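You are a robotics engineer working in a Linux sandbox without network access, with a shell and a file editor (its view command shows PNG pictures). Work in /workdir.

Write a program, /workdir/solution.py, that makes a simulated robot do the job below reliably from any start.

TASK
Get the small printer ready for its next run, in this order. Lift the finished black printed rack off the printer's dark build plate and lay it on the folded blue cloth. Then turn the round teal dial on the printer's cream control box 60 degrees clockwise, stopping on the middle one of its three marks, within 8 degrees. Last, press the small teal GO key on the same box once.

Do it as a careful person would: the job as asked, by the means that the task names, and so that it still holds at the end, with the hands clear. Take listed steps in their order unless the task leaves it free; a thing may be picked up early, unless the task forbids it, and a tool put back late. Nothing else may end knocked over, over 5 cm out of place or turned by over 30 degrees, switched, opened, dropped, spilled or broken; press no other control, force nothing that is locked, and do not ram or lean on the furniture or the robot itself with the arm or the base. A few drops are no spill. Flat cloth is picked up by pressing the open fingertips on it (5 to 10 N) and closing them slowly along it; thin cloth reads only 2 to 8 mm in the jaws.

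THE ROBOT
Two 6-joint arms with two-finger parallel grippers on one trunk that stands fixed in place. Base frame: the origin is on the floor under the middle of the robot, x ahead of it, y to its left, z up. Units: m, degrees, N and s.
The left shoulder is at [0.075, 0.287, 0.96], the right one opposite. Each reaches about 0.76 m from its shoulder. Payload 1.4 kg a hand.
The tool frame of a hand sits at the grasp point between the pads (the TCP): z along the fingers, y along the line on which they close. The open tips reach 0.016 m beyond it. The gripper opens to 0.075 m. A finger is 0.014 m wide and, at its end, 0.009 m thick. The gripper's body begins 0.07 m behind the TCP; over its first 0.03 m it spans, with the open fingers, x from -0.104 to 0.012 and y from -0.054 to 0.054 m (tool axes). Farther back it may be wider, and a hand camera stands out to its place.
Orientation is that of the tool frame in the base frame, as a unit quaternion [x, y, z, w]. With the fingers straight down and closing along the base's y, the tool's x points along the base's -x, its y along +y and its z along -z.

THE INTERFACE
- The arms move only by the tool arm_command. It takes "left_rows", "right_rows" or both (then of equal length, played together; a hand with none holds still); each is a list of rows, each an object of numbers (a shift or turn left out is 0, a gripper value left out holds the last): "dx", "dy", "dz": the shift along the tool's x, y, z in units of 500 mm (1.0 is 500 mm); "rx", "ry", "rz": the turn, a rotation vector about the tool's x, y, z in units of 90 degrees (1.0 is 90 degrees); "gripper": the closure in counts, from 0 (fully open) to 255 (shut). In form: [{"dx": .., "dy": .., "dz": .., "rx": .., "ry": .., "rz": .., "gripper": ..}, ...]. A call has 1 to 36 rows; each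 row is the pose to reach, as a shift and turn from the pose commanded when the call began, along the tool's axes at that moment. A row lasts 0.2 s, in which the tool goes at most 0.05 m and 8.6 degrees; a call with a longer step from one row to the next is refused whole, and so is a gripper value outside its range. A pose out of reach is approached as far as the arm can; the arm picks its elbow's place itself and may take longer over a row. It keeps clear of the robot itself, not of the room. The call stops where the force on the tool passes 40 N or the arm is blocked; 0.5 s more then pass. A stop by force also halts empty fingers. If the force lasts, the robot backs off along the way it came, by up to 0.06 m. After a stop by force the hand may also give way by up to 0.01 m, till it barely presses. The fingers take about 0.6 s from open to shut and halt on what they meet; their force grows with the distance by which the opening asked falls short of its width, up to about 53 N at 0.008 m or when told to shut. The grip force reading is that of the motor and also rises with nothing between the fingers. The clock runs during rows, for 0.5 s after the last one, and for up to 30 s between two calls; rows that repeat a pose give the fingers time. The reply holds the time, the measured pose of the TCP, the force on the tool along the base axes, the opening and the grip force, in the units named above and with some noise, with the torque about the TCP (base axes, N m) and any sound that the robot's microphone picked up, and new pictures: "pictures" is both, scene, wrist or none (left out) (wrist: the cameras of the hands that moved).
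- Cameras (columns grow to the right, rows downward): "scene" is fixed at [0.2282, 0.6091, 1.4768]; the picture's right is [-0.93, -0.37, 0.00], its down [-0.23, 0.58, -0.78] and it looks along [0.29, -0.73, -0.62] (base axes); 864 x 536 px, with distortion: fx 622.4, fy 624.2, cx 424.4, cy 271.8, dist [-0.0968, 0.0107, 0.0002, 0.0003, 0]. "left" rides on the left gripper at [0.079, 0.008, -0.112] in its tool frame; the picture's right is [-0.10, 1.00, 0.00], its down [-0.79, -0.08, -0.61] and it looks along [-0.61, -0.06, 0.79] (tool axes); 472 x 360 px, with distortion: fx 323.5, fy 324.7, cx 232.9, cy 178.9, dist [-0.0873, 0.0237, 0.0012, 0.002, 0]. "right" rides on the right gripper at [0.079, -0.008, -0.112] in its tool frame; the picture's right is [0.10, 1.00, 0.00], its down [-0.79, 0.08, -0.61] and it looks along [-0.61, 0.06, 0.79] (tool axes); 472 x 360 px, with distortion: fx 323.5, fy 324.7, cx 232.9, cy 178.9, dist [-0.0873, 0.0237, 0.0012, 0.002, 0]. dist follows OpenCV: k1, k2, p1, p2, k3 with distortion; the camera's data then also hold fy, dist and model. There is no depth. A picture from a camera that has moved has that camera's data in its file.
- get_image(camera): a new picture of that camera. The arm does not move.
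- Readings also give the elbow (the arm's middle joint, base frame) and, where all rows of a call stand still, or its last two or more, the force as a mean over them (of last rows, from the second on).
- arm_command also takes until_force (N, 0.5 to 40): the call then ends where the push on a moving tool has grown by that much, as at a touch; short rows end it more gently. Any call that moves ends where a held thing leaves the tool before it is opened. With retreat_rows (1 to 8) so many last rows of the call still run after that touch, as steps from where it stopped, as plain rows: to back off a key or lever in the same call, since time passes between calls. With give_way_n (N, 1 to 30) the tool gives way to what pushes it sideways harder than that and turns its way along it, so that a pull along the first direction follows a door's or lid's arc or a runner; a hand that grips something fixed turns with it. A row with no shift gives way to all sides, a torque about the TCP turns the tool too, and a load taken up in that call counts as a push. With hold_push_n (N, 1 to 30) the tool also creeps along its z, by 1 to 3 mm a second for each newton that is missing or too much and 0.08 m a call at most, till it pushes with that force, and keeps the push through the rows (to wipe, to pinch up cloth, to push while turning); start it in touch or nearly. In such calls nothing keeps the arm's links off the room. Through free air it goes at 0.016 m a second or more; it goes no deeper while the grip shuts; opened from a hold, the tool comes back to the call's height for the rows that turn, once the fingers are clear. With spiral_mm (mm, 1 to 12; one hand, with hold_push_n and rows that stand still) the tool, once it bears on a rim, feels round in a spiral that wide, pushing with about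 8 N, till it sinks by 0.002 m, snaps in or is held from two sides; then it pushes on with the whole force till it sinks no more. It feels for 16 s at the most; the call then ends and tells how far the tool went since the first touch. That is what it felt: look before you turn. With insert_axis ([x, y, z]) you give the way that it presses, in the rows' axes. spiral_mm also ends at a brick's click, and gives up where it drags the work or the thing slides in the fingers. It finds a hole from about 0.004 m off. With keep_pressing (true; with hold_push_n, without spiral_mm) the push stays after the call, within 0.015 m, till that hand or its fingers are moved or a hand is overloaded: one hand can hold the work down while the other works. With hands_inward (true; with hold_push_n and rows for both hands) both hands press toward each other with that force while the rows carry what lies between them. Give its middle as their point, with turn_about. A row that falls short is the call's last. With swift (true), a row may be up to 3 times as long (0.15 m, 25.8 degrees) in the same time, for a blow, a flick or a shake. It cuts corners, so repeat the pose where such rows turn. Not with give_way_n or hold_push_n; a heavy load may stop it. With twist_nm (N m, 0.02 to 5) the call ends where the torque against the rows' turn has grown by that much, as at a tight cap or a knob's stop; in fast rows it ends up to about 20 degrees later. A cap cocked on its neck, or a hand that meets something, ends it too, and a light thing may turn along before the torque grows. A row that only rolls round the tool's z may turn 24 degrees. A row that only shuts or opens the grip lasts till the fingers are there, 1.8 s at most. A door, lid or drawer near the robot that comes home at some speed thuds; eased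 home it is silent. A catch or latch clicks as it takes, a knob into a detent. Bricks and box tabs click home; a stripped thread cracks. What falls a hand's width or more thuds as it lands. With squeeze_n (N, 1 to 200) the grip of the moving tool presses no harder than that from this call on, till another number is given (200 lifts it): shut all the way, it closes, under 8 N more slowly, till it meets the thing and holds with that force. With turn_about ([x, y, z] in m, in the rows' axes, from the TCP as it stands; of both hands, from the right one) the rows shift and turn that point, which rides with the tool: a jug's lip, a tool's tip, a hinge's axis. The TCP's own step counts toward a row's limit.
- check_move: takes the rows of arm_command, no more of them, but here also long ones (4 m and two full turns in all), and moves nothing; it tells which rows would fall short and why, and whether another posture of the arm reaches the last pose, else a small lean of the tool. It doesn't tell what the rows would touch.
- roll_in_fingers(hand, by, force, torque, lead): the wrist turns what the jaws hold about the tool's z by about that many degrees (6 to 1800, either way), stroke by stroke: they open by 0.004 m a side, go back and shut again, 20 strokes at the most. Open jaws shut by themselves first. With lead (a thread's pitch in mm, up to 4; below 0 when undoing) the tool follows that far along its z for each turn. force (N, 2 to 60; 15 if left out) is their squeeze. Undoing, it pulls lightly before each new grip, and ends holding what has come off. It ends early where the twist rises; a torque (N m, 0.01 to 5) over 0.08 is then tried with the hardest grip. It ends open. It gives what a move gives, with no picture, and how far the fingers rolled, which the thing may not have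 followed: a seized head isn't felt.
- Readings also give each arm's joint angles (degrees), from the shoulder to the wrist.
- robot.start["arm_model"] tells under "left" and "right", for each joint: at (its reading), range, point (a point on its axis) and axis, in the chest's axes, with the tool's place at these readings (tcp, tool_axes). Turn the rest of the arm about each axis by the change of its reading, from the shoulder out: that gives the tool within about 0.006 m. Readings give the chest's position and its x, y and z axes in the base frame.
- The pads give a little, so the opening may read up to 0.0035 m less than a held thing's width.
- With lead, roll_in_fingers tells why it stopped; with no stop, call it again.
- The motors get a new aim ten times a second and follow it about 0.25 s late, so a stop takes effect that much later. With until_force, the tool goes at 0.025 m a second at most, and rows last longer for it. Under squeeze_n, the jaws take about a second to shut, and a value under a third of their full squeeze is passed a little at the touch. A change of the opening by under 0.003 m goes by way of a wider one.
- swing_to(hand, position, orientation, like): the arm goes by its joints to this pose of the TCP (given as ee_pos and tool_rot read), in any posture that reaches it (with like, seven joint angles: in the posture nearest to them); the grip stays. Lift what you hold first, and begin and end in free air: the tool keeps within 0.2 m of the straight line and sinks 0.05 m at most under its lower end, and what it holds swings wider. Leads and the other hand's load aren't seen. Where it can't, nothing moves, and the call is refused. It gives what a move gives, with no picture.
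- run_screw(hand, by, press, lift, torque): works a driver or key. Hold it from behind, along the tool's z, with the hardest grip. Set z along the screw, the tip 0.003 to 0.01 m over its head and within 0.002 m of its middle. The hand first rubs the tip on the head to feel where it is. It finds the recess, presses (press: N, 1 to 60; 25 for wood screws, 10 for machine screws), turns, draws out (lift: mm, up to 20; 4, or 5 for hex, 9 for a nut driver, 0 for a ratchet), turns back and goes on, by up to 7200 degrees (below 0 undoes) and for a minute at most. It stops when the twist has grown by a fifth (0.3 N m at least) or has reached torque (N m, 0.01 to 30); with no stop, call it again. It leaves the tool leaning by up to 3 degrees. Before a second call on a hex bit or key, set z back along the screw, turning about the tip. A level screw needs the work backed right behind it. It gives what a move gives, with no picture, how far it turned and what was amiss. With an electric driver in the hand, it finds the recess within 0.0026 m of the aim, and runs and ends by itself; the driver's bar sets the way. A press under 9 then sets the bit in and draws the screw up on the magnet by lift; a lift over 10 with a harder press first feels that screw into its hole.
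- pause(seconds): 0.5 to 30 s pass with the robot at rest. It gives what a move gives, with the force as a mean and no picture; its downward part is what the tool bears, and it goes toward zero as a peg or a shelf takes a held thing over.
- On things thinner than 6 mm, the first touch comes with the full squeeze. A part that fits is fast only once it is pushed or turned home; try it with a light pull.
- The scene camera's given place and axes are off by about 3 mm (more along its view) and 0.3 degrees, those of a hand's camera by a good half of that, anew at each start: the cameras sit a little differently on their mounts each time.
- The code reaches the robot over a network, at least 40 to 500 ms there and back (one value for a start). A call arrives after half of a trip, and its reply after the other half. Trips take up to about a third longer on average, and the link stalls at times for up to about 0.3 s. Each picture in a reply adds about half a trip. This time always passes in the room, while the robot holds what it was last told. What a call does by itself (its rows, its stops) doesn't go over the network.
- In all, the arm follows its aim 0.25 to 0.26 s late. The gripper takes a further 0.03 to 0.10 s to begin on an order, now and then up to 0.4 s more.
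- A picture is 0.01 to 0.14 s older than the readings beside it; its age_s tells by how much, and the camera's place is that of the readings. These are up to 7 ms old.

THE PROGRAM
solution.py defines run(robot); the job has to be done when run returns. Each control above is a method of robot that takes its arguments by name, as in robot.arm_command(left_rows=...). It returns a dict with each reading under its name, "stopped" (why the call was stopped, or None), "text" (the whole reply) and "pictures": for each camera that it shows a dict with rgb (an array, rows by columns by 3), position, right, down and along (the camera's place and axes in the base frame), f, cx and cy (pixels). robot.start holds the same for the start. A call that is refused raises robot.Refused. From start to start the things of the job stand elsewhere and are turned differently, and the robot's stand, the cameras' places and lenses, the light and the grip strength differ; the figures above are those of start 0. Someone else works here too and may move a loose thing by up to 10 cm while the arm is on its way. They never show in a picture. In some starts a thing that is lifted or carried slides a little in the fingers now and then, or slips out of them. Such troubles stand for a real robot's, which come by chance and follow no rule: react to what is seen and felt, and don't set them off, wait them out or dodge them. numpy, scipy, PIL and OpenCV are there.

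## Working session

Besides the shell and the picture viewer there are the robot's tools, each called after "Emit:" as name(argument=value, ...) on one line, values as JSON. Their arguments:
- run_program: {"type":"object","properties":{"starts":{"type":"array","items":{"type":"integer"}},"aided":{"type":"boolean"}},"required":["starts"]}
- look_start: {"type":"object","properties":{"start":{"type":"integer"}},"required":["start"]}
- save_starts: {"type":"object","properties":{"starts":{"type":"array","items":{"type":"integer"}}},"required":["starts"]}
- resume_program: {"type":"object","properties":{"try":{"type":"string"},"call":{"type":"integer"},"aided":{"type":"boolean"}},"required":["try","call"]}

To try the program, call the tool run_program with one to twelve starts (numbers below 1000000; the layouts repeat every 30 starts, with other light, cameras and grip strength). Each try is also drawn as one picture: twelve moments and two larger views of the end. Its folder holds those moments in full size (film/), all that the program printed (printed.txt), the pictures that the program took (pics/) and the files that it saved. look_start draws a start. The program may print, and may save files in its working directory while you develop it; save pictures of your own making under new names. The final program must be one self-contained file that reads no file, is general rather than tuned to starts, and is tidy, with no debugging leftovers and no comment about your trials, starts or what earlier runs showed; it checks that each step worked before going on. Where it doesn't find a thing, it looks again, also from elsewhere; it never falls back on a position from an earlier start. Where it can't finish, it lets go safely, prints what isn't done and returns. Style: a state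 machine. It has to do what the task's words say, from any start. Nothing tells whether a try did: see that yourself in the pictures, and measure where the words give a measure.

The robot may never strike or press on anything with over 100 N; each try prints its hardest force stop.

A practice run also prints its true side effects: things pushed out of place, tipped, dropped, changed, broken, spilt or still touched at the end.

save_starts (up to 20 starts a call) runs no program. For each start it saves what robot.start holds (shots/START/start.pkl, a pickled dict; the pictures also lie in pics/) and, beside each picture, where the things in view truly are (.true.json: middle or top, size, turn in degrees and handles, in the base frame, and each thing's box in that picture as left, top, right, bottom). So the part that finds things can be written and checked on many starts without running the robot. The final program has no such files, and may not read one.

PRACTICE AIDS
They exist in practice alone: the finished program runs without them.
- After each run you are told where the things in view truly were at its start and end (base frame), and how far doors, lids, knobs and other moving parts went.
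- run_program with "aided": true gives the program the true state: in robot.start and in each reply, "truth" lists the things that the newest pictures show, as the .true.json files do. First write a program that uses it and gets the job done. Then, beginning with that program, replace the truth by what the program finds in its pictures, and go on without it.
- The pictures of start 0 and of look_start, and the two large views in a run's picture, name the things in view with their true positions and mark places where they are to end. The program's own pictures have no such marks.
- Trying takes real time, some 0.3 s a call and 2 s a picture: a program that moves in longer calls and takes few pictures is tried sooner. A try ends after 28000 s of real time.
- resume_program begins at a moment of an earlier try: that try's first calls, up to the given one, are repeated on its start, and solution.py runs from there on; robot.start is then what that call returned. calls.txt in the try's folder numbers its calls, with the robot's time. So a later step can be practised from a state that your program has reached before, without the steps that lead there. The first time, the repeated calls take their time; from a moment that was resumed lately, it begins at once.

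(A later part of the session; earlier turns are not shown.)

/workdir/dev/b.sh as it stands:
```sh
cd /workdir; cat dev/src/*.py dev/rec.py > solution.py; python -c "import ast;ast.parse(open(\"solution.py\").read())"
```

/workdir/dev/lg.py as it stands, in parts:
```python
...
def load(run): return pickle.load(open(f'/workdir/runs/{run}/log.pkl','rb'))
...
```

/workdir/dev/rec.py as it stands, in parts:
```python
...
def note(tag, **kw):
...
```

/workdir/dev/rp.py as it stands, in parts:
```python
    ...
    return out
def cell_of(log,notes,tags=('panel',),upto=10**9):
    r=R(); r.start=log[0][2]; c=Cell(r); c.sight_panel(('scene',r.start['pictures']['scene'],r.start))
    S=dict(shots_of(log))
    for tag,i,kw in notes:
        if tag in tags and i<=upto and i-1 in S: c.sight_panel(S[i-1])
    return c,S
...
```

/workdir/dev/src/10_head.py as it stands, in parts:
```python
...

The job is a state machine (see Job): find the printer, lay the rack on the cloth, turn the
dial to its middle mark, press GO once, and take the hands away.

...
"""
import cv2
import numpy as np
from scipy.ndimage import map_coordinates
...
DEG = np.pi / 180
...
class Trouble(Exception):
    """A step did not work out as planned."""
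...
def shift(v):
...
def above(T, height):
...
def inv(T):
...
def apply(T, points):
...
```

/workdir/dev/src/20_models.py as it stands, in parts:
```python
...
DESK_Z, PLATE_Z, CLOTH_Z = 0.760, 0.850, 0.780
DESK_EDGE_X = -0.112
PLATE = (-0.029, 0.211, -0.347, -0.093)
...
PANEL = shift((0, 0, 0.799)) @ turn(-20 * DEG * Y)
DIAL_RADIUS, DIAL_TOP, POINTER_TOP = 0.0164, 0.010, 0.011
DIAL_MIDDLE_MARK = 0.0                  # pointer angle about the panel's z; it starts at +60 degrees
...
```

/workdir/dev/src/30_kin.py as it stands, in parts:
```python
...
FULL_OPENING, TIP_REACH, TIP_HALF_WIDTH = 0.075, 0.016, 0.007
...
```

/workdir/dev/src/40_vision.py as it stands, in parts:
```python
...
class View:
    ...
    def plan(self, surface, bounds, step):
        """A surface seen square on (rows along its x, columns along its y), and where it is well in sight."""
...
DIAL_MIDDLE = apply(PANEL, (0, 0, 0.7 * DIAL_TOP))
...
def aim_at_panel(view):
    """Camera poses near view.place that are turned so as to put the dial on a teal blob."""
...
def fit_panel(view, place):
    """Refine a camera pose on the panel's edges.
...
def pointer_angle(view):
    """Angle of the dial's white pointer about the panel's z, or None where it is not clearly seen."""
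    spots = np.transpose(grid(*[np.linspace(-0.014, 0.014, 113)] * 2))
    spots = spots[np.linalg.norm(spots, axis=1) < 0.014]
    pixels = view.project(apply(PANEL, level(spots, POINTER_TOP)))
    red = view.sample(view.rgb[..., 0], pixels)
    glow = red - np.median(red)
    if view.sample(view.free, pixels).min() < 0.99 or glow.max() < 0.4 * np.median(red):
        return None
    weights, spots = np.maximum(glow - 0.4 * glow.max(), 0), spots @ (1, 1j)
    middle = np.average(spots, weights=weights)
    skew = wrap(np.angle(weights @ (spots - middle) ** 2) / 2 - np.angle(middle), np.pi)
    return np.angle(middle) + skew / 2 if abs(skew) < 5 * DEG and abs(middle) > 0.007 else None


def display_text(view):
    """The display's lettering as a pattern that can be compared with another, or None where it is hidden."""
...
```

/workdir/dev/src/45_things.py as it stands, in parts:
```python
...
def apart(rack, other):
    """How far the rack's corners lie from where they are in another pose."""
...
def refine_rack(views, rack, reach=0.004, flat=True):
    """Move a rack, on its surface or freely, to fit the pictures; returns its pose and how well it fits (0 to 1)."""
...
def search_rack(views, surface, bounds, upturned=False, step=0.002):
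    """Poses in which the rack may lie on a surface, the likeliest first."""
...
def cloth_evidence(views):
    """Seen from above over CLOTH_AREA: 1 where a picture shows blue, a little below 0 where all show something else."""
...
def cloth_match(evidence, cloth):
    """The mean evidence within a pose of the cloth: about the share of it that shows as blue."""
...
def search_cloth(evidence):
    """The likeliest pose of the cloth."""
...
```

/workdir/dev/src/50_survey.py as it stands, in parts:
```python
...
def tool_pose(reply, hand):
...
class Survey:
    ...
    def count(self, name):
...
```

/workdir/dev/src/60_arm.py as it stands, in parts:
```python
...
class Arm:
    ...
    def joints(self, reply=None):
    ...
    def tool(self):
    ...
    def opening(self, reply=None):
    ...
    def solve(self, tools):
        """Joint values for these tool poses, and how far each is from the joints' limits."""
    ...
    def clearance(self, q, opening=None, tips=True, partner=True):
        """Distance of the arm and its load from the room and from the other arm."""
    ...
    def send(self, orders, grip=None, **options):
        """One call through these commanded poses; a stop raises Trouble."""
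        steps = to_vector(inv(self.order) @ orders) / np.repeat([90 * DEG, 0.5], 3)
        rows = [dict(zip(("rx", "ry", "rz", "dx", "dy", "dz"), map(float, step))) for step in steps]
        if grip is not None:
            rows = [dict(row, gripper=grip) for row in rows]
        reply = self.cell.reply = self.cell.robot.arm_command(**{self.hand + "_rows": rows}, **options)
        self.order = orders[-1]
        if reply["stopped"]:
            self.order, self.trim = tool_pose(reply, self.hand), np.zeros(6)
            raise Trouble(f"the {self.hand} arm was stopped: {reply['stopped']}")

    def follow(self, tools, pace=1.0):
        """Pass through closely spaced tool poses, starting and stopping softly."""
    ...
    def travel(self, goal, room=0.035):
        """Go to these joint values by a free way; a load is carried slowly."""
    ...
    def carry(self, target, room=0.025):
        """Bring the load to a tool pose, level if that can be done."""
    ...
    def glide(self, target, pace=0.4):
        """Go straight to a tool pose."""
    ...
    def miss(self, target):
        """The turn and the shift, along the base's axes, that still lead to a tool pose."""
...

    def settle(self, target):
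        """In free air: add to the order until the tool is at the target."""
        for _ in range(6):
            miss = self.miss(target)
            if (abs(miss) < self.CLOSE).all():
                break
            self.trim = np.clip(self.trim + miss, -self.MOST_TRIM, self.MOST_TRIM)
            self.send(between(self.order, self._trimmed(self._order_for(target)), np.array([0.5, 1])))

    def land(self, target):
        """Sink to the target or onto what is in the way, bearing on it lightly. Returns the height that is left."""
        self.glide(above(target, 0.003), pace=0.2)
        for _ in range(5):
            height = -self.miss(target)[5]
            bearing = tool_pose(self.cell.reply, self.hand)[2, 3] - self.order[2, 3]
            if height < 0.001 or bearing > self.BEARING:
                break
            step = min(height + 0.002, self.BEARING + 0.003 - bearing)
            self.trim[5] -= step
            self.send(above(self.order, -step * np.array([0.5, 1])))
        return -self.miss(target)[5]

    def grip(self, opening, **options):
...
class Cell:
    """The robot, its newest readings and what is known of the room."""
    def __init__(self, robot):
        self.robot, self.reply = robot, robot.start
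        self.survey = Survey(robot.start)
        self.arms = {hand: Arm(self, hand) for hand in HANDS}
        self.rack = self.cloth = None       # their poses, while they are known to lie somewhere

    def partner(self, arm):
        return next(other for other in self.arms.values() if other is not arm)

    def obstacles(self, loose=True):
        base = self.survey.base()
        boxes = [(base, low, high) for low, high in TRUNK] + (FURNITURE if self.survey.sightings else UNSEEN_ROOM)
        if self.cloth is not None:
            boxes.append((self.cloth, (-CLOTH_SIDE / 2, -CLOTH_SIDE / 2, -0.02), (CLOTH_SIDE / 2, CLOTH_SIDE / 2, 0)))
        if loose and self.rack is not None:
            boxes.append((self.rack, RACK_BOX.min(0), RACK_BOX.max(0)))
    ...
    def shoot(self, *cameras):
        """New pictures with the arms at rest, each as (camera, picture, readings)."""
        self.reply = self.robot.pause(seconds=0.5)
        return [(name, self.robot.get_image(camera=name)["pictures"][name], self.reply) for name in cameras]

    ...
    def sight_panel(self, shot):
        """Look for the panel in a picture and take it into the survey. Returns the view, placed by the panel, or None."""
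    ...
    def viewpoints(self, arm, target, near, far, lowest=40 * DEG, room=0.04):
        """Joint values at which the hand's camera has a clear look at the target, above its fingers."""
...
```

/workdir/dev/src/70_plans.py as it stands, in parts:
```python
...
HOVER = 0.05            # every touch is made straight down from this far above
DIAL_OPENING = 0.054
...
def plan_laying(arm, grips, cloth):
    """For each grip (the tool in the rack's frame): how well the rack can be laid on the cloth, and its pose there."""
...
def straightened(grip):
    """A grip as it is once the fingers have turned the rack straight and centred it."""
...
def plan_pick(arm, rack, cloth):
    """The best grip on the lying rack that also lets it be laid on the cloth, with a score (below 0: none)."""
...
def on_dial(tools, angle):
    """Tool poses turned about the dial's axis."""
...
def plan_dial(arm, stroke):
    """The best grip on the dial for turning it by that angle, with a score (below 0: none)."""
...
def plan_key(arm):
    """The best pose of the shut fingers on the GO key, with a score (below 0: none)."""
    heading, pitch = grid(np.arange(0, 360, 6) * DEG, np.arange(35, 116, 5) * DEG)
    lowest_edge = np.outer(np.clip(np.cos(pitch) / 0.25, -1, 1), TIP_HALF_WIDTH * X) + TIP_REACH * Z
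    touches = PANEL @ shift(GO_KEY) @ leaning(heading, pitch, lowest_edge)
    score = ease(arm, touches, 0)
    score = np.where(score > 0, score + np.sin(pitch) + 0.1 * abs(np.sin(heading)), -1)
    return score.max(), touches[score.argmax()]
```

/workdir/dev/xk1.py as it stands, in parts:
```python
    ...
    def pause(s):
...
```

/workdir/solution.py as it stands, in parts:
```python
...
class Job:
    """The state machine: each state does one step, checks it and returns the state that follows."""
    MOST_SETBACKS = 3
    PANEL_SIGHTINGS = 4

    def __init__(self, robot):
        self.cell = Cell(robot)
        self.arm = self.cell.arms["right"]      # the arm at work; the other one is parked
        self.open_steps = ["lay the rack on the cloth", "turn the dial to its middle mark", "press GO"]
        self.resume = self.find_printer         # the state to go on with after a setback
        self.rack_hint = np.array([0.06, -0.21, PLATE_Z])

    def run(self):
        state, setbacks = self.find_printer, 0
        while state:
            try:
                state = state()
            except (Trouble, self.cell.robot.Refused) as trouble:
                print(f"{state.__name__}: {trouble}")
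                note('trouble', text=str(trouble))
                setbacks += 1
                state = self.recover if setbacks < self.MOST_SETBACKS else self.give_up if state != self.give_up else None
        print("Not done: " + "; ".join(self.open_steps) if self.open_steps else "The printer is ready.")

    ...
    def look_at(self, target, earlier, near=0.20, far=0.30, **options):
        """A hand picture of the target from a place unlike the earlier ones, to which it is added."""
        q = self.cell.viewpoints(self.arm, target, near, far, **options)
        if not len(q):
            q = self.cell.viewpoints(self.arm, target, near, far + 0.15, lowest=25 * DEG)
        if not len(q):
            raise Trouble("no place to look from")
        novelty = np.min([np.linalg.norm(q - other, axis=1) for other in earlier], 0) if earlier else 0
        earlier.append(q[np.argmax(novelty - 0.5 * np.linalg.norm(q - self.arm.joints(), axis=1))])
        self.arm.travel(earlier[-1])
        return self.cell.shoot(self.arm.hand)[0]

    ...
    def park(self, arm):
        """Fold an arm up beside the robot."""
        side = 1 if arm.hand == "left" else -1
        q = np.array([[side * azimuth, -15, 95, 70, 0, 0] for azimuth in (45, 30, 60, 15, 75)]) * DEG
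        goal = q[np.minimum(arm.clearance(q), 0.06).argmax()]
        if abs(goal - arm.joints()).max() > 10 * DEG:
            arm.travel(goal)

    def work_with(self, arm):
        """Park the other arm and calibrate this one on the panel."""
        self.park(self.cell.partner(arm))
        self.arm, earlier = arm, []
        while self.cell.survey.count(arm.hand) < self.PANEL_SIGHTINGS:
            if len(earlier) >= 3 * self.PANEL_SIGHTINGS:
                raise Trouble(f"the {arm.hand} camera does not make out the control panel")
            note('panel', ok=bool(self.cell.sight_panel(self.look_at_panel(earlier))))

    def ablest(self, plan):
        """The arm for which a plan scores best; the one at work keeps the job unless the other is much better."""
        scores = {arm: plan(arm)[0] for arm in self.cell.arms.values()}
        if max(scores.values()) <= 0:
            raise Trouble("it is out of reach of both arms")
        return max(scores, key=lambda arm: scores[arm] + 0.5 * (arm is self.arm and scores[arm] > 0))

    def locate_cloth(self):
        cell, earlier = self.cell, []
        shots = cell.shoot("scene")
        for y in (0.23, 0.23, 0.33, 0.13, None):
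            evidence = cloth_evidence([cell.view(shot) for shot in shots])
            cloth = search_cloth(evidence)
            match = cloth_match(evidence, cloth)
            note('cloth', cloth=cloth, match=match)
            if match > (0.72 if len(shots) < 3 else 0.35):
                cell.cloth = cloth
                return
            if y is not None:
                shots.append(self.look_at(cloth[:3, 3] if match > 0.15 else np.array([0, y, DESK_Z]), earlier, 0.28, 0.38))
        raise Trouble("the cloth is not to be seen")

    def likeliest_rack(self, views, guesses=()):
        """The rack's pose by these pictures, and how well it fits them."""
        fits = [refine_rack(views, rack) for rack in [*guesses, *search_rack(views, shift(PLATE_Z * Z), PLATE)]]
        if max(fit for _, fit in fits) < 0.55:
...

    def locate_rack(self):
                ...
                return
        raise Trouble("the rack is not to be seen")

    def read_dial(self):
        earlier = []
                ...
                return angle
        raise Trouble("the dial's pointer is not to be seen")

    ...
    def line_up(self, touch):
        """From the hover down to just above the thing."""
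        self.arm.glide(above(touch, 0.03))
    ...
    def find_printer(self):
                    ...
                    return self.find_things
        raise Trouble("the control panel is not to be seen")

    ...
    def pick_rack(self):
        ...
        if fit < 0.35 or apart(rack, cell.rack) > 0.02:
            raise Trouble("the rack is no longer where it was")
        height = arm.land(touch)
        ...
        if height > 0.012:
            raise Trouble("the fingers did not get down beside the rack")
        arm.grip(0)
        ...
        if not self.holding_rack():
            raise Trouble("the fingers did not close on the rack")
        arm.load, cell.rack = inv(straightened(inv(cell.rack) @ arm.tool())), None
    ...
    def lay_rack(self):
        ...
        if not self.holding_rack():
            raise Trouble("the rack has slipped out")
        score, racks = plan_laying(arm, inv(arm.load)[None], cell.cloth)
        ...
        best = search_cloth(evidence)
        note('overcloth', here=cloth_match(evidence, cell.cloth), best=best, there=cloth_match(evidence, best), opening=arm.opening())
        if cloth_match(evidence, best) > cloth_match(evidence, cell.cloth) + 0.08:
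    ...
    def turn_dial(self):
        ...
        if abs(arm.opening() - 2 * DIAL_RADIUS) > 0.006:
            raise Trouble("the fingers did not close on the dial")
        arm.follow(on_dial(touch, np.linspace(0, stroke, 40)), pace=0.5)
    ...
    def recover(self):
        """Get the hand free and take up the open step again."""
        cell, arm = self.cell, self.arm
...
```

```bash
cd /workdir; cat > dev/src/80_job.py <<'E'
# ---------------------------------------------------------------- the job

class Job:
    """The state machine: each state does one step, checks it and returns the state that follows."""
    STEPS = ("lay the rack on the cloth", "turn the dial to its middle mark", "press GO")
    MOST_VISITS = 10            # of any one state
    PANEL_SIGHTINGS = 4         # with a hand's camera, before that hand touches anything
    ON_CLOTH = 0.035            # how far the rack may end from the middle of the cloth

    def __init__(self, robot):
        self.cell = Cell(robot)
        self.arm = self.cell.arms["right"]      # the arm at work; the other one is parked
        self.steps_done = 0
        self.rack_hint = np.array([0.06, -0.21, PLATE_Z])   # where to look for the rack first
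        self.doubted = None                     # a pose of the rack that a check has called into question
        self.taken_at = None                    # the tool's pose when it took the rack
        self.before_go = None                   # clicks heard and the display's text before the first stroke on GO

    def run(self):
        state, visits = self.find_printer, Counter()
        while state:
            visits[state] += 1
            if visits[state] > self.MOST_VISITS:
                state = self.give_up
            try:
                state = state()
            except (Trouble, self.cell.robot.Refused) as trouble:
                print(f"{state.__name__}: {trouble}")
                note('trouble', text=str(trouble))
                state = None if state == self.give_up else self.recover
        undone = self.STEPS[self.steps_done:]
        print("Not done: " + "; ".join(undone) if undone else "The printer is ready.")

    def next_step(self):
        if not self.cell.survey.sightings:
            return self.find_printer
        return (self.find_things, self.turn_dial, self.press_go, self.clear_away)[self.steps_done]

    # Looking.

    def look_at(self, target, earlier, near, far, **options):
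        """A hand picture of the target from a place unlike the earlier ones, to which it is added."""
        q = self.cell.viewpoints(self.arm, target, near, far, **options)
        if not len(q):
            q = self.cell.viewpoints(self.arm, target, near, far + 0.15, lowest=25 * DEG)
        if not len(q):
            raise Trouble("there is no place to look from")
        novelty = np.min([np.linalg.norm(q - other, axis=1) for other in earlier], 0) if earlier else 0
        earlier.append(q[np.argmax(novelty - 0.5 * np.linalg.norm(q - self.arm.joints(), axis=1))])
        self.arm.travel(earlier[-1])
        return self.cell.shoot(self.arm.hand)[0]

    def panel_views(self, most):
        """Views of the control panel from ever new places."""
        earlier = []
        for _ in range(most):
            view = self.cell.sight_panel(self.look_at(apply(PANEL, (0.025, -0.012, 0)), earlier, 0.20, 0.28))
            note('panel', ok=view is not None)
            if view:
                yield view

    def read_panel(self, read, most):
        """What a function reads off the first view of the panel in which it can, or None."""
        return next((value for value in map(read, self.panel_views(most)) if value is not None), None)

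    def locate_cloth(self):
        cell, earlier = self.cell, []
        shots = cell.shoot("scene")
        for y in (0.23, 0.23, 0.33, 0.13, None):
            evidence = cloth_evidence([cell.view(shot) for shot in shots])
            cloth = search_cloth(evidence)
            match = cloth_match(evidence, cloth)
            note('cloth', cloth=cloth, match=match)
            if match > (0.72 if len(shots) < 3 else 0.35):
                cell.cloth = cloth
                return
            if y is not None:
                shots.append(self.look_at(cloth[:3, 3] if match > 0.15 else np.array([0, y, DESK_Z]), earlier, 0.28, 0.38))
        raise Trouble("the cloth is not to be seen")

    def likeliest_rack(self, views, guesses=()):
        """The rack's pose by these pictures, and how well it fits them."""
        fits = [refine_rack(views, rack) for rack in [*guesses, *search_rack(views, shift(PLATE_Z * Z), PLATE)]]
        if max(fit for _, fit in fits) < 0.55:
            surfaces = [(shift(DESK_Z * Z), (DESK_EDGE_X, 0.16, -0.1, 0.5)), (PANEL, (-0.05, 0.1, -0.08, 0.06)),
                        (self.cell.cloth, (-0.08, 0.08, -0.08, 0.08))]
            fits += [refine_rack(views, rack) for surface in surfaces for rack in search_rack(views, *surface)]
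        note('racks', fits=sorted(fits, key=lambda fit: -fit[1])[:2])
        return max(fits, key=lambda fit: fit[1])

    def locate_rack(self):
        """Look from several places until the pictures agree on the rack."""
        cell, earlier = self.cell, []
        views = [cell.view(shot) for shot in cell.shoot("scene")]
        rack, fit = self.likeliest_rack(views)
        for _ in range(6):
            before, target = rack, rack[:3, 3] if fit > 0.5 else self.rack_hint
            views = views[-2:] + [cell.view(self.look_at(target, earlier, 0.22, 0.32))]
            rack, fit = self.likeliest_rack(views, [before])
            if fit > 0.5 and len(earlier) > 1 and apart(rack, before) < 0.008:
                cell.rack, self.rack_hint = rack, rack[:3, 3]
                return
        raise Trouble("the rack is not to be seen")

    def rack_has_moved(self):
        rack = self.cell.rack
        if self.doubted is not None and apart(rack, self.doubted) < 0.01:
            return False
        scene, close_up = (self.cell.view(shot) for shot in self.cell.shoot("scene", self.arm.hand))
        here, (best, there) = refine_rack([scene], rack)[1], self.likeliest_rack([scene], [rack])
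        note('hover', rack=rack, here=here, best=best, there=there, own=refine_rack([close_up], rack)[1])
        if apart(best, rack) > 0.015 and there > max(here + 0.1, 0.5):
            return True
        return here < 0.3 and refine_rack([close_up], rack)[1] < 0.45

    def cloth_has_moved(self):
        """Whether the cloth lies elsewhere than thought; if so, its pose is set right."""
        cell = self.cell
        evidence = cloth_evidence([cell.view(shot) for shot in cell.shoot("scene", self.arm.hand)])
        best = search_cloth(evidence)
        here, there = cloth_match(evidence, cell.cloth), cloth_match(evidence, best)
        note('overcloth', here=here, best=best, there=there, opening=self.arm.opening())
        if there < here + 0.08:
            return False
        cell.cloth = best
        return True

    def rack_is_on_cloth(self):
        place = apply(inv(self.cell.cloth), self.cell.rack[:3, 3])
        return np.hypot(*place[:2]) < self.ON_CLOTH and abs(place[2]) < 0.03

    # Choosing the arm.

    def park(self, arm):
        """Fold an arm up beside the robot."""
        side = 1 if arm.hand == "left" else -1
        q = np.array([[side * azimuth, -15, 95, 70, 0, 0] for azimuth in (45, 30, 60, 15, 75)]) * DEG
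        goal = q[np.minimum(arm.clearance(q), 0.06).argmax()]
        if abs(goal - arm.joints()).max() > 10 * DEG:
            arm.travel(goal)

    def work_with(self, arm):
        """Park the other arm and calibrate this one on the panel."""
        self.park(self.cell.partner(arm))
        self.arm = arm
        views = self.panel_views(3 * self.PANEL_SIGHTINGS)
        while self.cell.survey.count(arm.hand) < self.PANEL_SIGHTINGS:
            if next(views, None) is None:
                raise Trouble(f"the {arm.hand} camera does not make out the control panel")

    def ablest(self, plan):
        """The arm for which a plan scores best; the one at work keeps the job unless the other is much better."""
        scores = {arm: plan(arm)[0] for arm in self.cell.arms.values()}
        if max(scores.values()) <= 0:
            raise Trouble("it is out of reach of both arms")
        return max(scores, key=lambda arm: scores[arm] + 0.5 * (arm is self.arm and scores[arm] > 0))

    def planned(self, plan):
        """Put the ablest arm to work and return its touch."""
        while self.ablest(plan) is not self.arm:
            self.work_with(self.cell.partner(self.arm))
        return plan(self.arm)[1]

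    # Touching.

    def hover(self, touch):
        target = above(touch, HOVER)
        if self.arm.load is None:
            self.arm.travel(self.arm.solve(target)[0])
        else:
            self.arm.carry(target)
        self.arm.settle(target)

    def line_up(self, touch, height=0.03):
        """From the hover down to just above the thing."""
        self.arm.glide(above(touch, height), pace=0.3)
        self.arm.settle(above(touch, height))

    def rise(self, height=HOVER):
        self.arm.trim = np.zeros(6)
        self.arm.glide(above(self.arm.tool(), height), pace=0.3)

    def holding_rack(self):
        return self.arm.load is not None and 0.05 < self.arm.opening() < 0.071

    def set_down(self, touch):
        """From the hover: lower the rack until it bears, and let it go."""
        arm = self.arm
        self.line_up(touch)
        height = arm.land(above(touch, -0.003))
        note('down', height=height, opening=arm.opening())
        if not self.holding_rack():
            raise Trouble("the rack has slipped out")
        arm.grip(FULL_OPENING)
        self.cell.rack, arm.load = touch @ arm.load, None
        self.rack_hint = self.cell.rack[:3, 3]
        self.rise()

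    def put_back(self):
        self.hover(self.taken_at)
        self.set_down(self.taken_at)

    def let_go(self):
        """Open the hand and lift it clear."""
        arm = self.arm
        if arm.load is not None:
            self.rack_hint, arm.load = (arm.tool() @ arm.load)[:3, 3] * (1, 1, 0) + PANEL[:3, 3], None
        if arm.opening() > 0.01:
            arm.grip(min(arm.opening() + 0.02, FULL_OPENING))
        if arm.clearance(arm.joints()) < 0.025:
            self.rise()
        arm.grip(FULL_OPENING)

    def stroke_key(self, touch):
        """Bear on the key in small steps until it clicks: a quick or a hard stroke makes it bounce."""
        cell, arm = self.cell, self.arm
        clicks = cell.clicks
        arm.grip(0)
        self.hover(touch)
        self.line_up(touch)
        self.line_up(touch, 0.008)
        while cell.clicks == clicks and arm.bearing() < 0.03 and arm.miss(touch)[5] < 0.008:
            arm.send(above(arm.order, np.array([-0.003, -0.006])))
        note('press', bearing=arm.bearing(), tool=arm.tool(), touch=touch)
        self.rise()
        arm.grip(FULL_OPENING)

    # The states.

    def find_printer(self):
        cell = self.cell
        if cell.sight_panel(cell.shoot("scene")[0]):
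            return self.find_things
        for arm in cell.arms.values():
            self.park(cell.partner(arm))
            self.arm, earlier = arm, []
            for y in (0, 0.12, -0.12, 0.25, -0.25):
                shot = self.look_at(np.array([0.53, y, 0.8]), earlier, 0.3, 0.42, room=0.02)
                if cell.sight_panel(shot) or cell.sight_panel(cell.shoot("scene")[0]):
                    return self.find_things
        raise Trouble("the control panel is not to be seen")

    def find_things(self):
        cell = self.cell
        self.work_with(self.arm)
        self.locate_cloth()
        self.locate_rack()
        if self.rack_is_on_cloth():
            return self.check_rack
        arm = self.ablest(lambda arm: plan_pick(arm, cell.rack, cell.cloth))
        if arm is not self.arm:
            self.work_with(arm)
            return self.find_things
        return self.pick_rack

    def pick_rack(self):
        cell, arm = self.cell, self.arm
        touch = cell.rack @ plan_pick(arm, cell.rack, cell.cloth)[1]
        arm.grip(FULL_OPENING)
        self.hover(touch)
        self.line_up(touch)
        if self.rack_has_moved():
            self.doubted = cell.rack
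            raise Trouble("the rack is no longer where it was")
        height = arm.land(above(touch, 0.002))
        note('down', height=height)
        if height > 0.009:
            raise Trouble("the fingers did not get down beside the rack")
        arm.grip(0)
        note('shut', opening=arm.opening(), tool=arm.tool(), touch=touch, grip=inv(cell.rack) @ touch)
        self.taken_at = arm.tool()
        arm.load, cell.rack = inv(straightened(inv(cell.rack) @ self.taken_at)), None
        if not self.holding_rack():
            raise Trouble("the fingers did not close on the rack")
        self.rise()
        return self.lay_rack

    def lay_rack(self):
        arm = self.arm
        if not self.holding_rack():
            raise Trouble("the rack has slipped out")
        scores, racks = plan_laying(arm, inv(arm.load)[None], self.cell.cloth)
        if scores[0] <= 0:
            self.put_back()
            raise Trouble("the cloth is out of reach with this grip")
        touch = racks[0] @ inv(arm.load)
        self.hover(touch)
        if self.cloth_has_moved():
            return self.lay_rack
        self.set_down(touch)
        return self.check_rack

    def check_rack(self):
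        cell = self.cell
        views = [cell.view(self.look_at(cell.rack[:3, 3], [], 0.25, 0.35)), cell.view(cell.shoot("scene")[0])]
        cell.cloth = search_cloth(cloth_evidence(views))
        options = [cell.rack, *search_rack(views, cell.cloth, (-0.05, 0.05, -0.05, 0.05))]
        rack, fit = max((refine_rack(views, rack) for rack in options), key=lambda fit: fit[1])
        note('laid', fit=fit, rack=rack, cloth=cell.cloth)
        if fit > 0.5:
            cell.rack = rack
        if fit <= 0.5 or not self.rack_is_on_cloth():
            raise Trouble("the rack does not lie on the middle of the cloth")
        self.steps_done = 1
        return self.turn_dial

    def turn_dial(self):
        angle = self.read_panel(pointer_angle, 6)
        note('pointer', angle=angle)
        if angle is None:
            raise Trouble("the dial's pointer is not to be seen")
        stroke = DIAL_MIDDLE_MARK - angle
        if abs(stroke) < 3 * DEG:
            self.steps_done = 2
            return self.press_go
        touch, arm = self.planned(lambda arm: plan_dial(arm, stroke)), self.arm
        arm.grip(DIAL_OPENING)
        self.hover(touch)
        self.line_up(touch)
        height = arm.land(touch)
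        note('down', height=height)
        if height > 0.007:
            raise Trouble("the fingers did not get down beside the dial")
        arm.grip(0)
        note('shut', opening=arm.opening(), tool=arm.tool(), touch=touch)
        if abs(arm.opening() - 2 * DIAL_RADIUS) > 0.006:
            raise Trouble("the fingers did not close on the dial")
        arm.follow(on_dial(touch, np.linspace(0, stroke, 40)), pace=0.5)
        arm.grip(DIAL_OPENING)
        self.rise()
        arm.grip(FULL_OPENING)
        return self.turn_dial

    def press_go(self):
        """Stroke the key unless its click or a new text on the display shows that it has been pressed."""
        cell = self.cell
        touch = self.planned(plan_key)
        if self.before_go is None:
            self.before_go = cell.clicks, self.read_panel(display_text, 3)
        else:
            clicks, text = self.before_go
            now = self.read_panel(display_text, 3)
            changed = text is not None and now is not None and text @ now < 0.55
            note('display', same=None if text is None or now is None else text @ now, clicks=cell.clicks - clicks)
            if changed or cell.clicks > clicks:
                self.steps_done = 3
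                return self.clear_away
        self.stroke_key(touch)
        return self.press_go

    def clear_away(self):
        self.park(self.arm)

    def recover(self):
        """Get the hand free and take up the open step again."""
        self.cell.wait()
        if self.holding_rack():
            self.rise(0.03)
            return self.lay_rack
        self.let_go()
        return self.next_step()

    def give_up(self):
        if self.holding_rack():
            self.put_back()
        self.let_go()
        self.park(self.arm)


def run(robot):
    Job(robot).run()
E
python - <<'E'
p='/workdir/dev/src/60_arm.py'; s=open(p).read()
s=s.replace('''        reply = self.cell.reply = self.cell.robot.arm_command(**{self.hand + "_rows": rows}, **options)
''','''        reply = self.cell.take(self.cell.robot.arm_command(**{self.hand + "_rows": rows}, **options))
''')
s=s.replace('''            height = -self.miss(target)[5]
            bearing = tool_pose(self.cell.reply, self.hand)[2, 3] - self.order[2, 3]
''','''            height, bearing = -self.miss(target)[5], self.bearing()
''')
s=s.replace('''    def settle(self, target):''','''    def bearing(self):
        """How far the order lies below the tool: a measure of how hard it bears on something."""
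        return tool_pose(self.cell.reply, self.hand)[2, 3] - self.order[2, 3]

    def settle(self, target):''')
s=s.replace('''        self.rack = self.cloth = None       # their poses, while they are known to lie somewhere
''','''        self.rack = self.cloth = None       # their poses, while they are known to lie somewhere
        self.clicks = 0                     # heard so far

    def take(self, reply):
        self.reply = reply
        self.clicks += str(reply.get("heard")).count("click")
        return reply

    def wait(self):
        self.take(self.robot.pause(seconds=0.5))
''')
s=s.replace('''        self.reply = self.robot.pause(seconds=0.5)
''','''        self.wait()
''')
open(p,'w').write(s)
p='/workdir/dev/src/10_head.py'; s=open(p).read()
s=s.replace('import cv2\n','from collections import Counter\n\nimport cv2\n')
open(p,'w').write(s)
p='/workdir/dev/src/70_plans.py'; s=open(p).read()
s=s.replace('''    """The best pose of the shut fingers on the GO key, with a score (below 0: none)."""''','''    """The best pose of the shut fingers on the GO key, with a score (below 0: none); leaning fingers skid."""''')
s=s.replace("score + np.sin(pitch) + 0.1 * abs(np.sin(heading))","score + 6 * (np.sin(pitch) - 0.5) + 0.1 * abs(np.sin(heading))")
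open(p,'w').write(s)
p='/workdir/dev/src/40_vision.py'; s=open(p).read()
s=s.replace('''    return np.angle(middle) + skew / 2 if abs(skew) < 5 * DEG and abs(middle) > 0.007 else None''','''    clear = abs(skew) < 5 * DEG and abs(middle) > 0.007 and abs(np.angle(middle)) < 70 * DEG
    return np.angle(middle) + skew / 2 if clear else None''')
open(p,'w').write(s)
E
sed -i "s/tags=('panel',)/tags=('panel',)/" dev/rp.py; sh dev/b.sh
cat > /tmp/a.py <<'E'
import sys; sys.path.insert(0,'dev')
from rp import *
for run in ['011_start2','011_start3']+[f'012_start{s}' for s in range(4,10)]:
    log,notes=load(run); c,S=cell_of(log,notes); T=[]
    for i,sh in S.items():
        if sh[0]!='scene':
            v=c.view(sh); 
            f=next((f for f in (fit_panel(v,p) for p in aim_at_panel(v)+[v.place]) if f),None)
            if f and np.linalg.norm(f[0][:3,3]-DIAL_MIDDLE)<0.3:
                v.place=f[0]; t=display_text(v); a=pointer_angle(v)
                T.append((i,t,a))
    ok=[(i,t) for i,t,a in T if t is not None]
    print(run,len(T),len(ok),'vs first',' '.join(f'{t@ok[0][1]:.2f}' for i,t in ok),' last two',f'{ok[-3][1]@ok[-2][1]:.2f}')
E
python /tmp/a.py
```

```text
011_start2 7 5 vs first 1.00 0.98 0.98 0.98 0.45  last two 0.97
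011_start3 7 7 vs first 1.00 0.98 0.98 0.97 0.98 0.36 0.09  last two 0.37
012_start4 8 7 vs first 1.00 0.98 0.97 0.99 0.41 0.41 0.07  last two 0.99
012_start5 13 11 vs first 1.00 0.99 0.99 0.96 0.92 0.96 0.98 0.97 0.96 0.31 0.32  last two 0.38
012_start6 8 7 vs first 1.00 0.97 0.98 0.98 0.35 0.36 0.05  last two 0.99
012_start7 8 7 vs first 1.00 0.99 0.98 0.97 0.98 0.42 0.43  last two 0.41
012_start8 8 6 vs first 1.00 0.98 0.99 0.99 0.38 0.08  last two 0.39
012_start9 8 7 vs first 1.00 0.99 0.97 0.98 0.38 0.39 0.11  last two 0.99
```

```bash
cd /workdir; sed -i 's/text @ now < 0.55/text @ now < 0.65/' dev/src/80_job.py; sh dev/b.sh
```

```text
(no output)
```

Emit:
run_program(starts=[39,24,19,28,16,17])

```text
start 39: the program ran to its end; ended at 285 s after 145 calls; force stops 0; side effects: none; picture: runs/020_start39/film.png
truly, at the start (base frame, m): printed tool rack middle [0.719, -0.099, 0.86], turned 45.0 degrees; folded cleaning cloth middle [0.344, 0.174, 0.77], turned -6.0 degrees; small printer dial middle [0.535, -0.018, 0.803], turned to 0.0 degrees (shut 0.0, open 120.0); go key middle [0.562, -0.059, 0.794], slid to -0.0 (shut 0.0, open 0.002); small printer type key middle [0.585, -0.039, 0.805], slid to -0.0 (shut 0.0, open 0.002); usb stick middle [0.368, 0.389, 0.764], turned -25.0 degrees; small printer feed tube middle [0.655, 0.122, 1.117]; crimson pla spool middle [0.555, 0.343, 0.81], turned -25.0 degrees
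truly, at the end (base frame, m): printed tool rack middle [0.342, 0.182, 0.79], turned 45.0 degrees; folded cleaning cloth middle [0.344, 0.174, 0.77], turned -6.0 degrees; go key middle [0.562, -0.059, 0.794], slid to -0.0 (shut 0.0, open 0.002); usb stick middle [0.368, 0.389, 0.764], turned -25.0 degrees; brass nozzle middle [0.419, 0.44, 0.769], turned -45.0 degrees; nozzle dish middle [0.428, 0.449, 0.767], turned 45.0 degrees; brass nozzle middle [0.436, 0.457, 0.769], turned -45.0 degrees; printed sensor case middle [0.474, 0.523, 0.768], turned -54.0 degrees; crimson pla spool middle [0.555, 0.343, 0.81], turned -25.0 degrees
truly, parts that move: small printer dial turns from 0 (shut) to 120 (open) degrees: 0 at the start, 0 to 59.3 on the way, 59.3 at the end; go key slides from 0 (shut) to 2 (open) mm: -0 at the start, -0 to 1.5 on the way, -0 at the end; small printer type key slides from 0 (shut) to 2 (open) mm: -0 at the start, -0 to -0 on the way, -0 at the end; small printer power switch turns from -12 (shut) to 12 (open) degrees: 12 at the start, 12 to 12 on the way, 12 at the end; small printer head slides from -15 (shut) to 210 (open) mm: 0 at the start, 0 to 0 on the way, 0 at the end; small printer bed slides from 0 (shut) to 170 (open) mm: 0 at the start, 0 to 0 on the way, 0 at the end; small printer beam slides from -80 (shut) to 80 (open) mm: 0 at the start, 0 to 0 on the way, 0 at the end; dryer dial turns from 0 (shut) to 120 (open) degrees: 0 at the start, 0 to 0 on the way, 0 at the end
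The printer is ready.

start 24: the program ran to its end; ended at 172 s after 97 calls; force stops 0; side effects: none; picture: runs/020_start24/film.png
truly, at the start (base frame, m): printed tool rack middle [0.719, -0.028, 0.86], turned 45.0 degrees; folded cleaning cloth middle [0.31, 0.284, 0.77], turned 19.0 degrees; small printer dial middle [0.535, 0.053, 0.803], turned to 0.0 degrees (shut 0.0, open 120.0); go key middle [0.562, 0.012, 0.794], slid to -0.0 (shut 0.0, open 0.002); small printer feed tube middle [0.655, 0.193, 1.117]; small printer type key middle [0.585, 0.032, 0.805], slid to -0.0 (shut 0.0, open 0.002); usb stick middle [0.368, 0.46, 0.764], turned -25.0 degrees; crimson pla spool middle [0.555, 0.414, 0.81], turned -25.0 degrees; small printer bed middle [0.752, -0.035, 0.837], slid to 0.0 (shut 0.0, open 0.17); slate build plate middle [0.756, -0.037, 0.849], turned -45.0 degrees
truly, at the end (base frame, m): printed tool rack middle [0.317, 0.281, 0.79], turned 63.0 degrees; folded cleaning cloth middle [0.31, 0.284, 0.77], turned 19.0 degrees; small printer dial middle [0.535, 0.053, 0.803], turned to 60.3 degrees (shut 0.0, open 120.0); go key middle [0.562, 0.012, 0.794], slid to -0.0 (shut 0.0, open 0.002); art brush middle [0.211, 0.607, 0.765], turned -43.0 degrees; usb stick middle [0.368, 0.46, 0.764], turned -25.0 degrees; printed enclosure middle [0.35, 0.59, 0.771], turned -45.0 degrees; marker pen middle [0.216, 0.64, 0.769], turned -48.0 degrees; printed plaque middle [0.267, 0.67, 0.767], turned -45.0 degrees; nozzle dish middle [0.428, 0.52, 0.767], turned 45.0 degrees; dryer dial middle [0.369, 0.669, 0.784], turned to 0.0 degrees (shut 0.0, open 120.0); filler tin lid middle [0.129, 0.716, 0.762], turned -20.0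 degrees; filler tin middle [0.198, 0.742, 0.771], turned -45.0 degrees; printed sensor case middle [0.474, 0.594, 0.768], turned -54.0 degrees; crimson pla spool middle [0.555, 0.414, 0.81], turned -25.0 degrees; glue stick middle [0.499, 0.675, 0.808], turned -45.0 degrees
truly, parts that move: small printer dial turns from 0 (shut) to 120 (open) degrees: 0 at the start, 0 to 60.3 on the way, 60.3 at the end; go key slides from 0 (shut) to 2 (open) mm: -0 at the start, -0 to 1.5 on the way, -0 at the end; small printer type key slides from 0 (shut) to 2 (open) mm: -0 at the start, -0 to -0 on the way, -0 at the end; small printer bed slides from 0 (shut) to 170 (open) mm: 0 at the start, 0 to 0 on the way, 0 at the end; dryer dial turns from 0 (shut) to 120 (open) degrees: 0 at the start, 0 to 0 on the way, 0 at the end; small printer head slides from -15 (shut) to 210 (open) mm: 0 at the start, 0 to 0 on the way, 0 at the end; small printer beam slides from -80 (shut) to 80 (open) mm: 0 at the start, 0 to 0 on the way, 0 at the end; small printer power switch turns from -12 (shut) to 12 (open) degrees: 12 at the start, 12 to 12 on the way, 12 at the end
The printer is ready.

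start 19: the program ran to its end; ended at 211 s after 110 calls; force stops 0; side effects: none; picture: runs/020_start19/film.png
truly, at the start (base frame, m): printed tool rack middle [0.573, -0.253, 0.86], turned 174.0 degrees; folded cleaning cloth middle [0.493, 0.288, 0.77], turned 125.0 degrees; small printer dial middle [0.515, 0.059, 0.803], turned to 0.0 degrees (shut 0.0, open 120.0); go key middle [0.506, 0.011, 0.794], slid to -0.0 (shut 0.0, open 0.002); small printer type key middle [0.536, 0.009, 0.805], slid to -0.0 (shut 0.0, open 0.002); large printer cord middle [0.59, -0.389, 0.717]
truly, at the end (base frame, m): printed tool rack middle [0.498, 0.297, 0.79], turned -144.0 degrees; folded cleaning cloth middle [0.493, 0.288, 0.77], turned 125.0 degrees; small printer dial middle [0.515, 0.059, 0.803], turned to 59.1 degrees (shut 0.0, open 120.0); go key middle [0.506, 0.011, 0.794], slid to -0.0 (shut 0.0, open 0.002)
truly, parts that move: small printer dial turns from 0 (shut) to 120 (open) degrees: 0 at the start, 0 to 59.1 on the way, 59.1 at the end; go key slides from 0 (shut) to 2 (open) mm: -0 at the start, -0 to 1.3 on the way, -0 at the end; small printer type key slides from 0 (shut) to 2 (open) mm: -0 at the start, -0 to -0 on the way, -0 at the end; small printer bed slides from 0 (shut) to 170 (open) mm: 0 at the start, 0 to 0.1 on the way, 0.1 at the end; small printer head slides from -15 (shut) to 210 (open) mm: 0 at the start, 0 to 0 on the way, 0 at the end; small printer beam slides from -80 (shut) to 80 (open) mm: 0 at the start, 0 to 0 on the way, 0 at the end; small printer power switch turns from -12 (shut) to 12 (open) degrees: 12 at the start, 12 to 12 on the way, 12 at the end; small printer spool turntable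 turns from 0 (shut) to 360 (open) degrees: -0 at the start, -0 to -0 on the way, -0 at the end
The printer is ready.

start 28: the program ran to its end; ended at 245 s after 135 calls; force stops 0; side effects: none; picture: runs/020_start28/film.png
truly, at the start (base frame, m): printed tool rack middle [0.675, -0.196, 0.86], turned 4.0 degrees; folded cleaning cloth middle [0.552, 0.284, 0.77], turned -110.0 degrees; small printer dial middle [0.565, 0.109, 0.803], turned to 0.0 degrees (shut 0.0, open 120.0); go key middle [0.556, 0.061, 0.794], slid to -0.0 (shut 0.0, open 0.002); large printer cord middle [0.64, -0.339, 0.717]; slate build plate middle [0.658, -0.111, 0.849], turned -90.0 degrees; small printer bed middle [0.657, -0.106, 0.837], slid to 0.0 (shut 0.0, open 0.17); small printer type key middle [0.586, 0.059, 0.805], slid to -0.0 (shut 0.0, open 0.002); large printer type key middle [0.703, -0.556, 0.813], slid to -0.0 (shut 0.0, open 0.002); home key middle [0.721, -0.556, 0.822], slid to -0.0 (shut 0.0, open 0.002); large printer power switch middle [0.75, -0.523, 0.801], turned to -12.0 degrees (shut -12.0, open 12.0)
truly, at the end (base frame, m): printed tool rack middle [0.553, 0.286, 0.79], turned 39.0 degrees; folded cleaning cloth middle [0.552, 0.284, 0.77], turned -110.0 degrees; small printer dial middle [0.565, 0.109, 0.803], turned to 59.7 degrees (shut 0.0, open 120.0); go key middle [0.556, 0.061, 0.794], slid to -0.0 (shut 0.0, open 0.002)
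truly, parts that move: small printer dial turns from 0 (shut) to 120 (open) degrees: 0 at the start, 0 to 59.7 on the way, 59.7 at the end; go key slides from 0 (shut) to 2 (open) mm: -0 at the start, -0 to 2 on the way, -0 at the end; small printer bed slides from 0 (shut) to 170 (open) mm: 0 at the start, 0 to 0.1 on the way, 0.1 at the end; small printer type key slides from 0 (shut) to 2 (open) mm: -0 at the start, -0 to -0 on the way, -0 at the end; large printer type key slides from 0 (shut) to 2 (open) mm: -0 at the start, -0 to -0 on the way, -0 at the end; home key slides from 0 (shut) to 2 (open) mm: -0 at the start, -0 to -0 on the way, -0 at the end; large printer power switch turns from -12 (shut) to 12 (open) degrees: -12 at the start, -12 to -12 on the way, -12 at the end; small printer head slides from -15 (shut) to 210 (open) mm: 0 at the start, 0 to 0 on the way, 0 at the end
lay_rack: the right arm was stopped: stopped in row 10 (right hand): the held thing left the tool; the commanded pose is now the measured one
The printer is ready.

start 16: the program ran to its end; ended at 186 s after 105 calls; force stops 0; side effects: none; picture: runs/020_start16/film.png
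truly, at the start (base frame, m): printed tool rack middle [0.716, -0.114, 0.86], turned 141.0 degrees; folded cleaning cloth middle [0.362, 0.214, 0.77], turned -179.0 degrees; small printer dial middle [0.57, 0.017, 0.803], turned to 0.0 degrees (shut 0.0, open 120.0); go key middle [0.597, -0.023, 0.794], slid to -0.0 (shut 0.0, open 0.002); usb stick middle [0.403, 0.424, 0.764], turned -25.0 degrees; small printer feed tube middle [0.691, 0.157, 1.117]; crimson pla spool middle [0.59, 0.378, 0.81], turned -25.0 degrees; small printer type key middle [0.62, -0.004, 0.805], slid to -0.0 (shut 0.0, open 0.002); brass nozzle middle [0.454, 0.475, 0.769], turned -45.0 degrees
truly, at the end (base frame, m): printed tool rack middle [0.378, 0.209, 0.79], turned -146.0 degrees; folded cleaning cloth middle [0.362, 0.214, 0.77], turned -179.0 degrees; small printer dial middle [0.57, 0.017, 0.803], turned to 58.9 degrees (shut 0.0, open 120.0); go key middle [0.597, -0.023, 0.794], slid to -0.0 (shut 0.0, open 0.002); art brush middle [0.246, 0.571, 0.765], turned -43.0 degrees; marker pen middle [0.251, 0.605, 0.769], turned -48.0 degrees; usb stick middle [0.403, 0.424, 0.764], turned -25.0 degrees; printed enclosure middle [0.385, 0.555, 0.771], turned -45.0 degrees; printed plaque middle [0.302, 0.634, 0.767], turned -45.0 degrees; brass nozzle middle [0.454, 0.475, 0.769], turned -45.0 degrees; filler tin lid middle [0.165, 0.681, 0.762], turned -20.0 degrees; dryer dial middle [0.404, 0.634, 0.784], turned to 0.0 degrees (shut 0.0, open 120.0); nozzle dish middle [0.463, 0.484, 0.767], turned 45.0 degrees; filler tin middle [0.233, 0.707, 0.771], turned -45.0 degrees; dryer start key middle [0.365, 0.683, 0.786], slid to -0.0 (shut 0.0, open 0.002); bench scale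 tare button middle [0.109, 0.738, 0.779], slid to -0.0 (shut 0.0, open 0.002)
truly, parts that move: small printer dial turns from 0 (shut) to 120 (open) degrees: 0 at the start, 0 to 59.2 on the way, 58.9 at the end; go key slides from 0 (shut) to 2 (open) mm: -0 at the start, -0 to 1.7 on the way, -0 at the end; small printer type key slides from 0 (shut) to 2 (open) mm: -0 at the start, -0 to -0 on the way, -0 at the end; dryer dial turns from 0 (shut) to 120 (open) degrees: 0 at the start, 0 to 0 on the way, 0 at the end; dryer start key slides from 0 (shut) to 2 (open) mm: -0 at the start, -0 to -0 on the way, -0 at the end; bench scale tare button slides from 0 (shut) to 2 (open) mm: -0 at the start, -0 to -0 on the way, -0 at the end; small printer bed slides from 0 (shut) to 170 (open) mm: 0 at the start, 0 to 0 on the way, 0 at the end; small printer head slides from -15 (shut) to 210 (open) mm: 0 at the start, 0 to 0 on the way, 0 at the end
The printer is ready.

start 17: the program ran to its end; ended at 215 s after 107 calls; force stops 0; side effects: none; picture: runs/020_start17/film.png
truly, at the start (base frame, m): printed tool rack middle [0.689, -0.229, 0.86], turned 132.0 degrees; folded cleaning cloth middle [0.365, 0.041, 0.77], turned -160.0 degrees; small printer dial middle [0.5, -0.053, 0.803], turned to 0.0 degrees (shut 0.0, open 120.0); go key middle [0.527, -0.094, 0.794], slid to -0.0 (shut 0.0, open 0.002); usb stick middle [0.332, 0.354, 0.764], turned -25.0 degrees; brass nozzle middle [0.383, 0.405, 0.769], turned -45.0 degrees; nozzle dish middle [0.392, 0.414, 0.767], turned 45.0 degrees; brass nozzle middle [0.4, 0.422, 0.769], turned -45.0 degrees; crimson pla spool middle [0.52, 0.308, 0.81], turned -25.0 degrees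; printed enclosure middle [0.314, 0.484, 0.771], turned -45.0 degrees; art brush middle [0.175, 0.501, 0.765], turned -43.0 degrees; printed sensor case middle [0.438, 0.488, 0.768], turned -54.0 degrees; dryer dial middle [0.334, 0.563, 0.784], turned to 0.0 degrees (shut 0.0, open 120.0); marker pen middle [0.18, 0.534, 0.769], turned -48.0 degrees; printed plaque middle [0.231, 0.564, 0.767], turned -45.0 degrees; glue stick middle [0.463, 0.569, 0.808], turned -45.0 degrees
truly, at the end (base frame, m): printed tool rack middle [0.369, 0.037, 0.79], turned -114.0 degrees; folded cleaning cloth middle [0.365, 0.041, 0.77], turned -160.0 degrees; small printer dial middle [0.5, -0.053, 0.803], turned to 59.5 degrees (shut 0.0, open 120.0); go key middle [0.527, -0.094, 0.794], slid to -0.0 (shut 0.0, open 0.002); art brush middle [0.175, 0.501, 0.765], turned -43.0 degrees; printed enclosure middle [0.314, 0.484, 0.771], turned -45.0 degrees; marker pen middle [0.18, 0.534, 0.769], turned -48.0 degrees; printed plaque middle [0.231, 0.564, 0.767], turned -45.0 degrees; dryer dial middle [0.334, 0.563, 0.784], turned to 0.0 degrees (shut 0.0, open 120.0); dryer start key middle [0.294, 0.612, 0.786], slid to -0.0 (shut 0.0, open 0.002); usb stick middle [0.332, 0.354, 0.764], turned -25.0 degrees; brass nozzle middle [0.383, 0.405, 0.769], turned -45.0 degrees; brass nozzle middle [0.4, 0.422, 0.769], turned -45.0 degrees; nozzle dish middle [0.392, 0.414, 0.767], turned 45.0 degrees; filler tin middle [0.162, 0.636, 0.771], turned -45.0 degrees; filler tin lid middle [0.094, 0.61, 0.762], turned -20.0 degrees
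truly, parts that move: small printer dial turns from 0 (shut) to 120 (open) degrees: 0 at the start, 0 to 59.5 on the way, 59.5 at the end; go key slides from 0 (shut) to 2 (open) mm: -0 at the start, -0 to 2 on the way, -0 at the end; dryer dial turns from 0 (shut) to 120 (open) degrees: 0 at the start, 0 to 0 on the way, 0 at the end; dryer start key slides from 0 (shut) to 2 (open) mm: -0 at the start, -0 to -0 on the way, -0 at the end; small printer type key slides from 0 (shut) to 2 (open) mm: -0 at the start, -0 to -0 on the way, -0 at the end; small printer bed slides from 0 (shut) to 170 (open) mm: 0 at the start, 0 to 0.2 on the way, 0.2 at the end; small printer head slides from -15 (shut) to 210 (open) mm: 0 at the start, 0 to 0 on the way, 0 at the end; small printer power switch turns from -12 (shut) to 12 (open) degrees: 12 at the start, 12 to 12 on the way, 12 at the end
The printer is ready.
```

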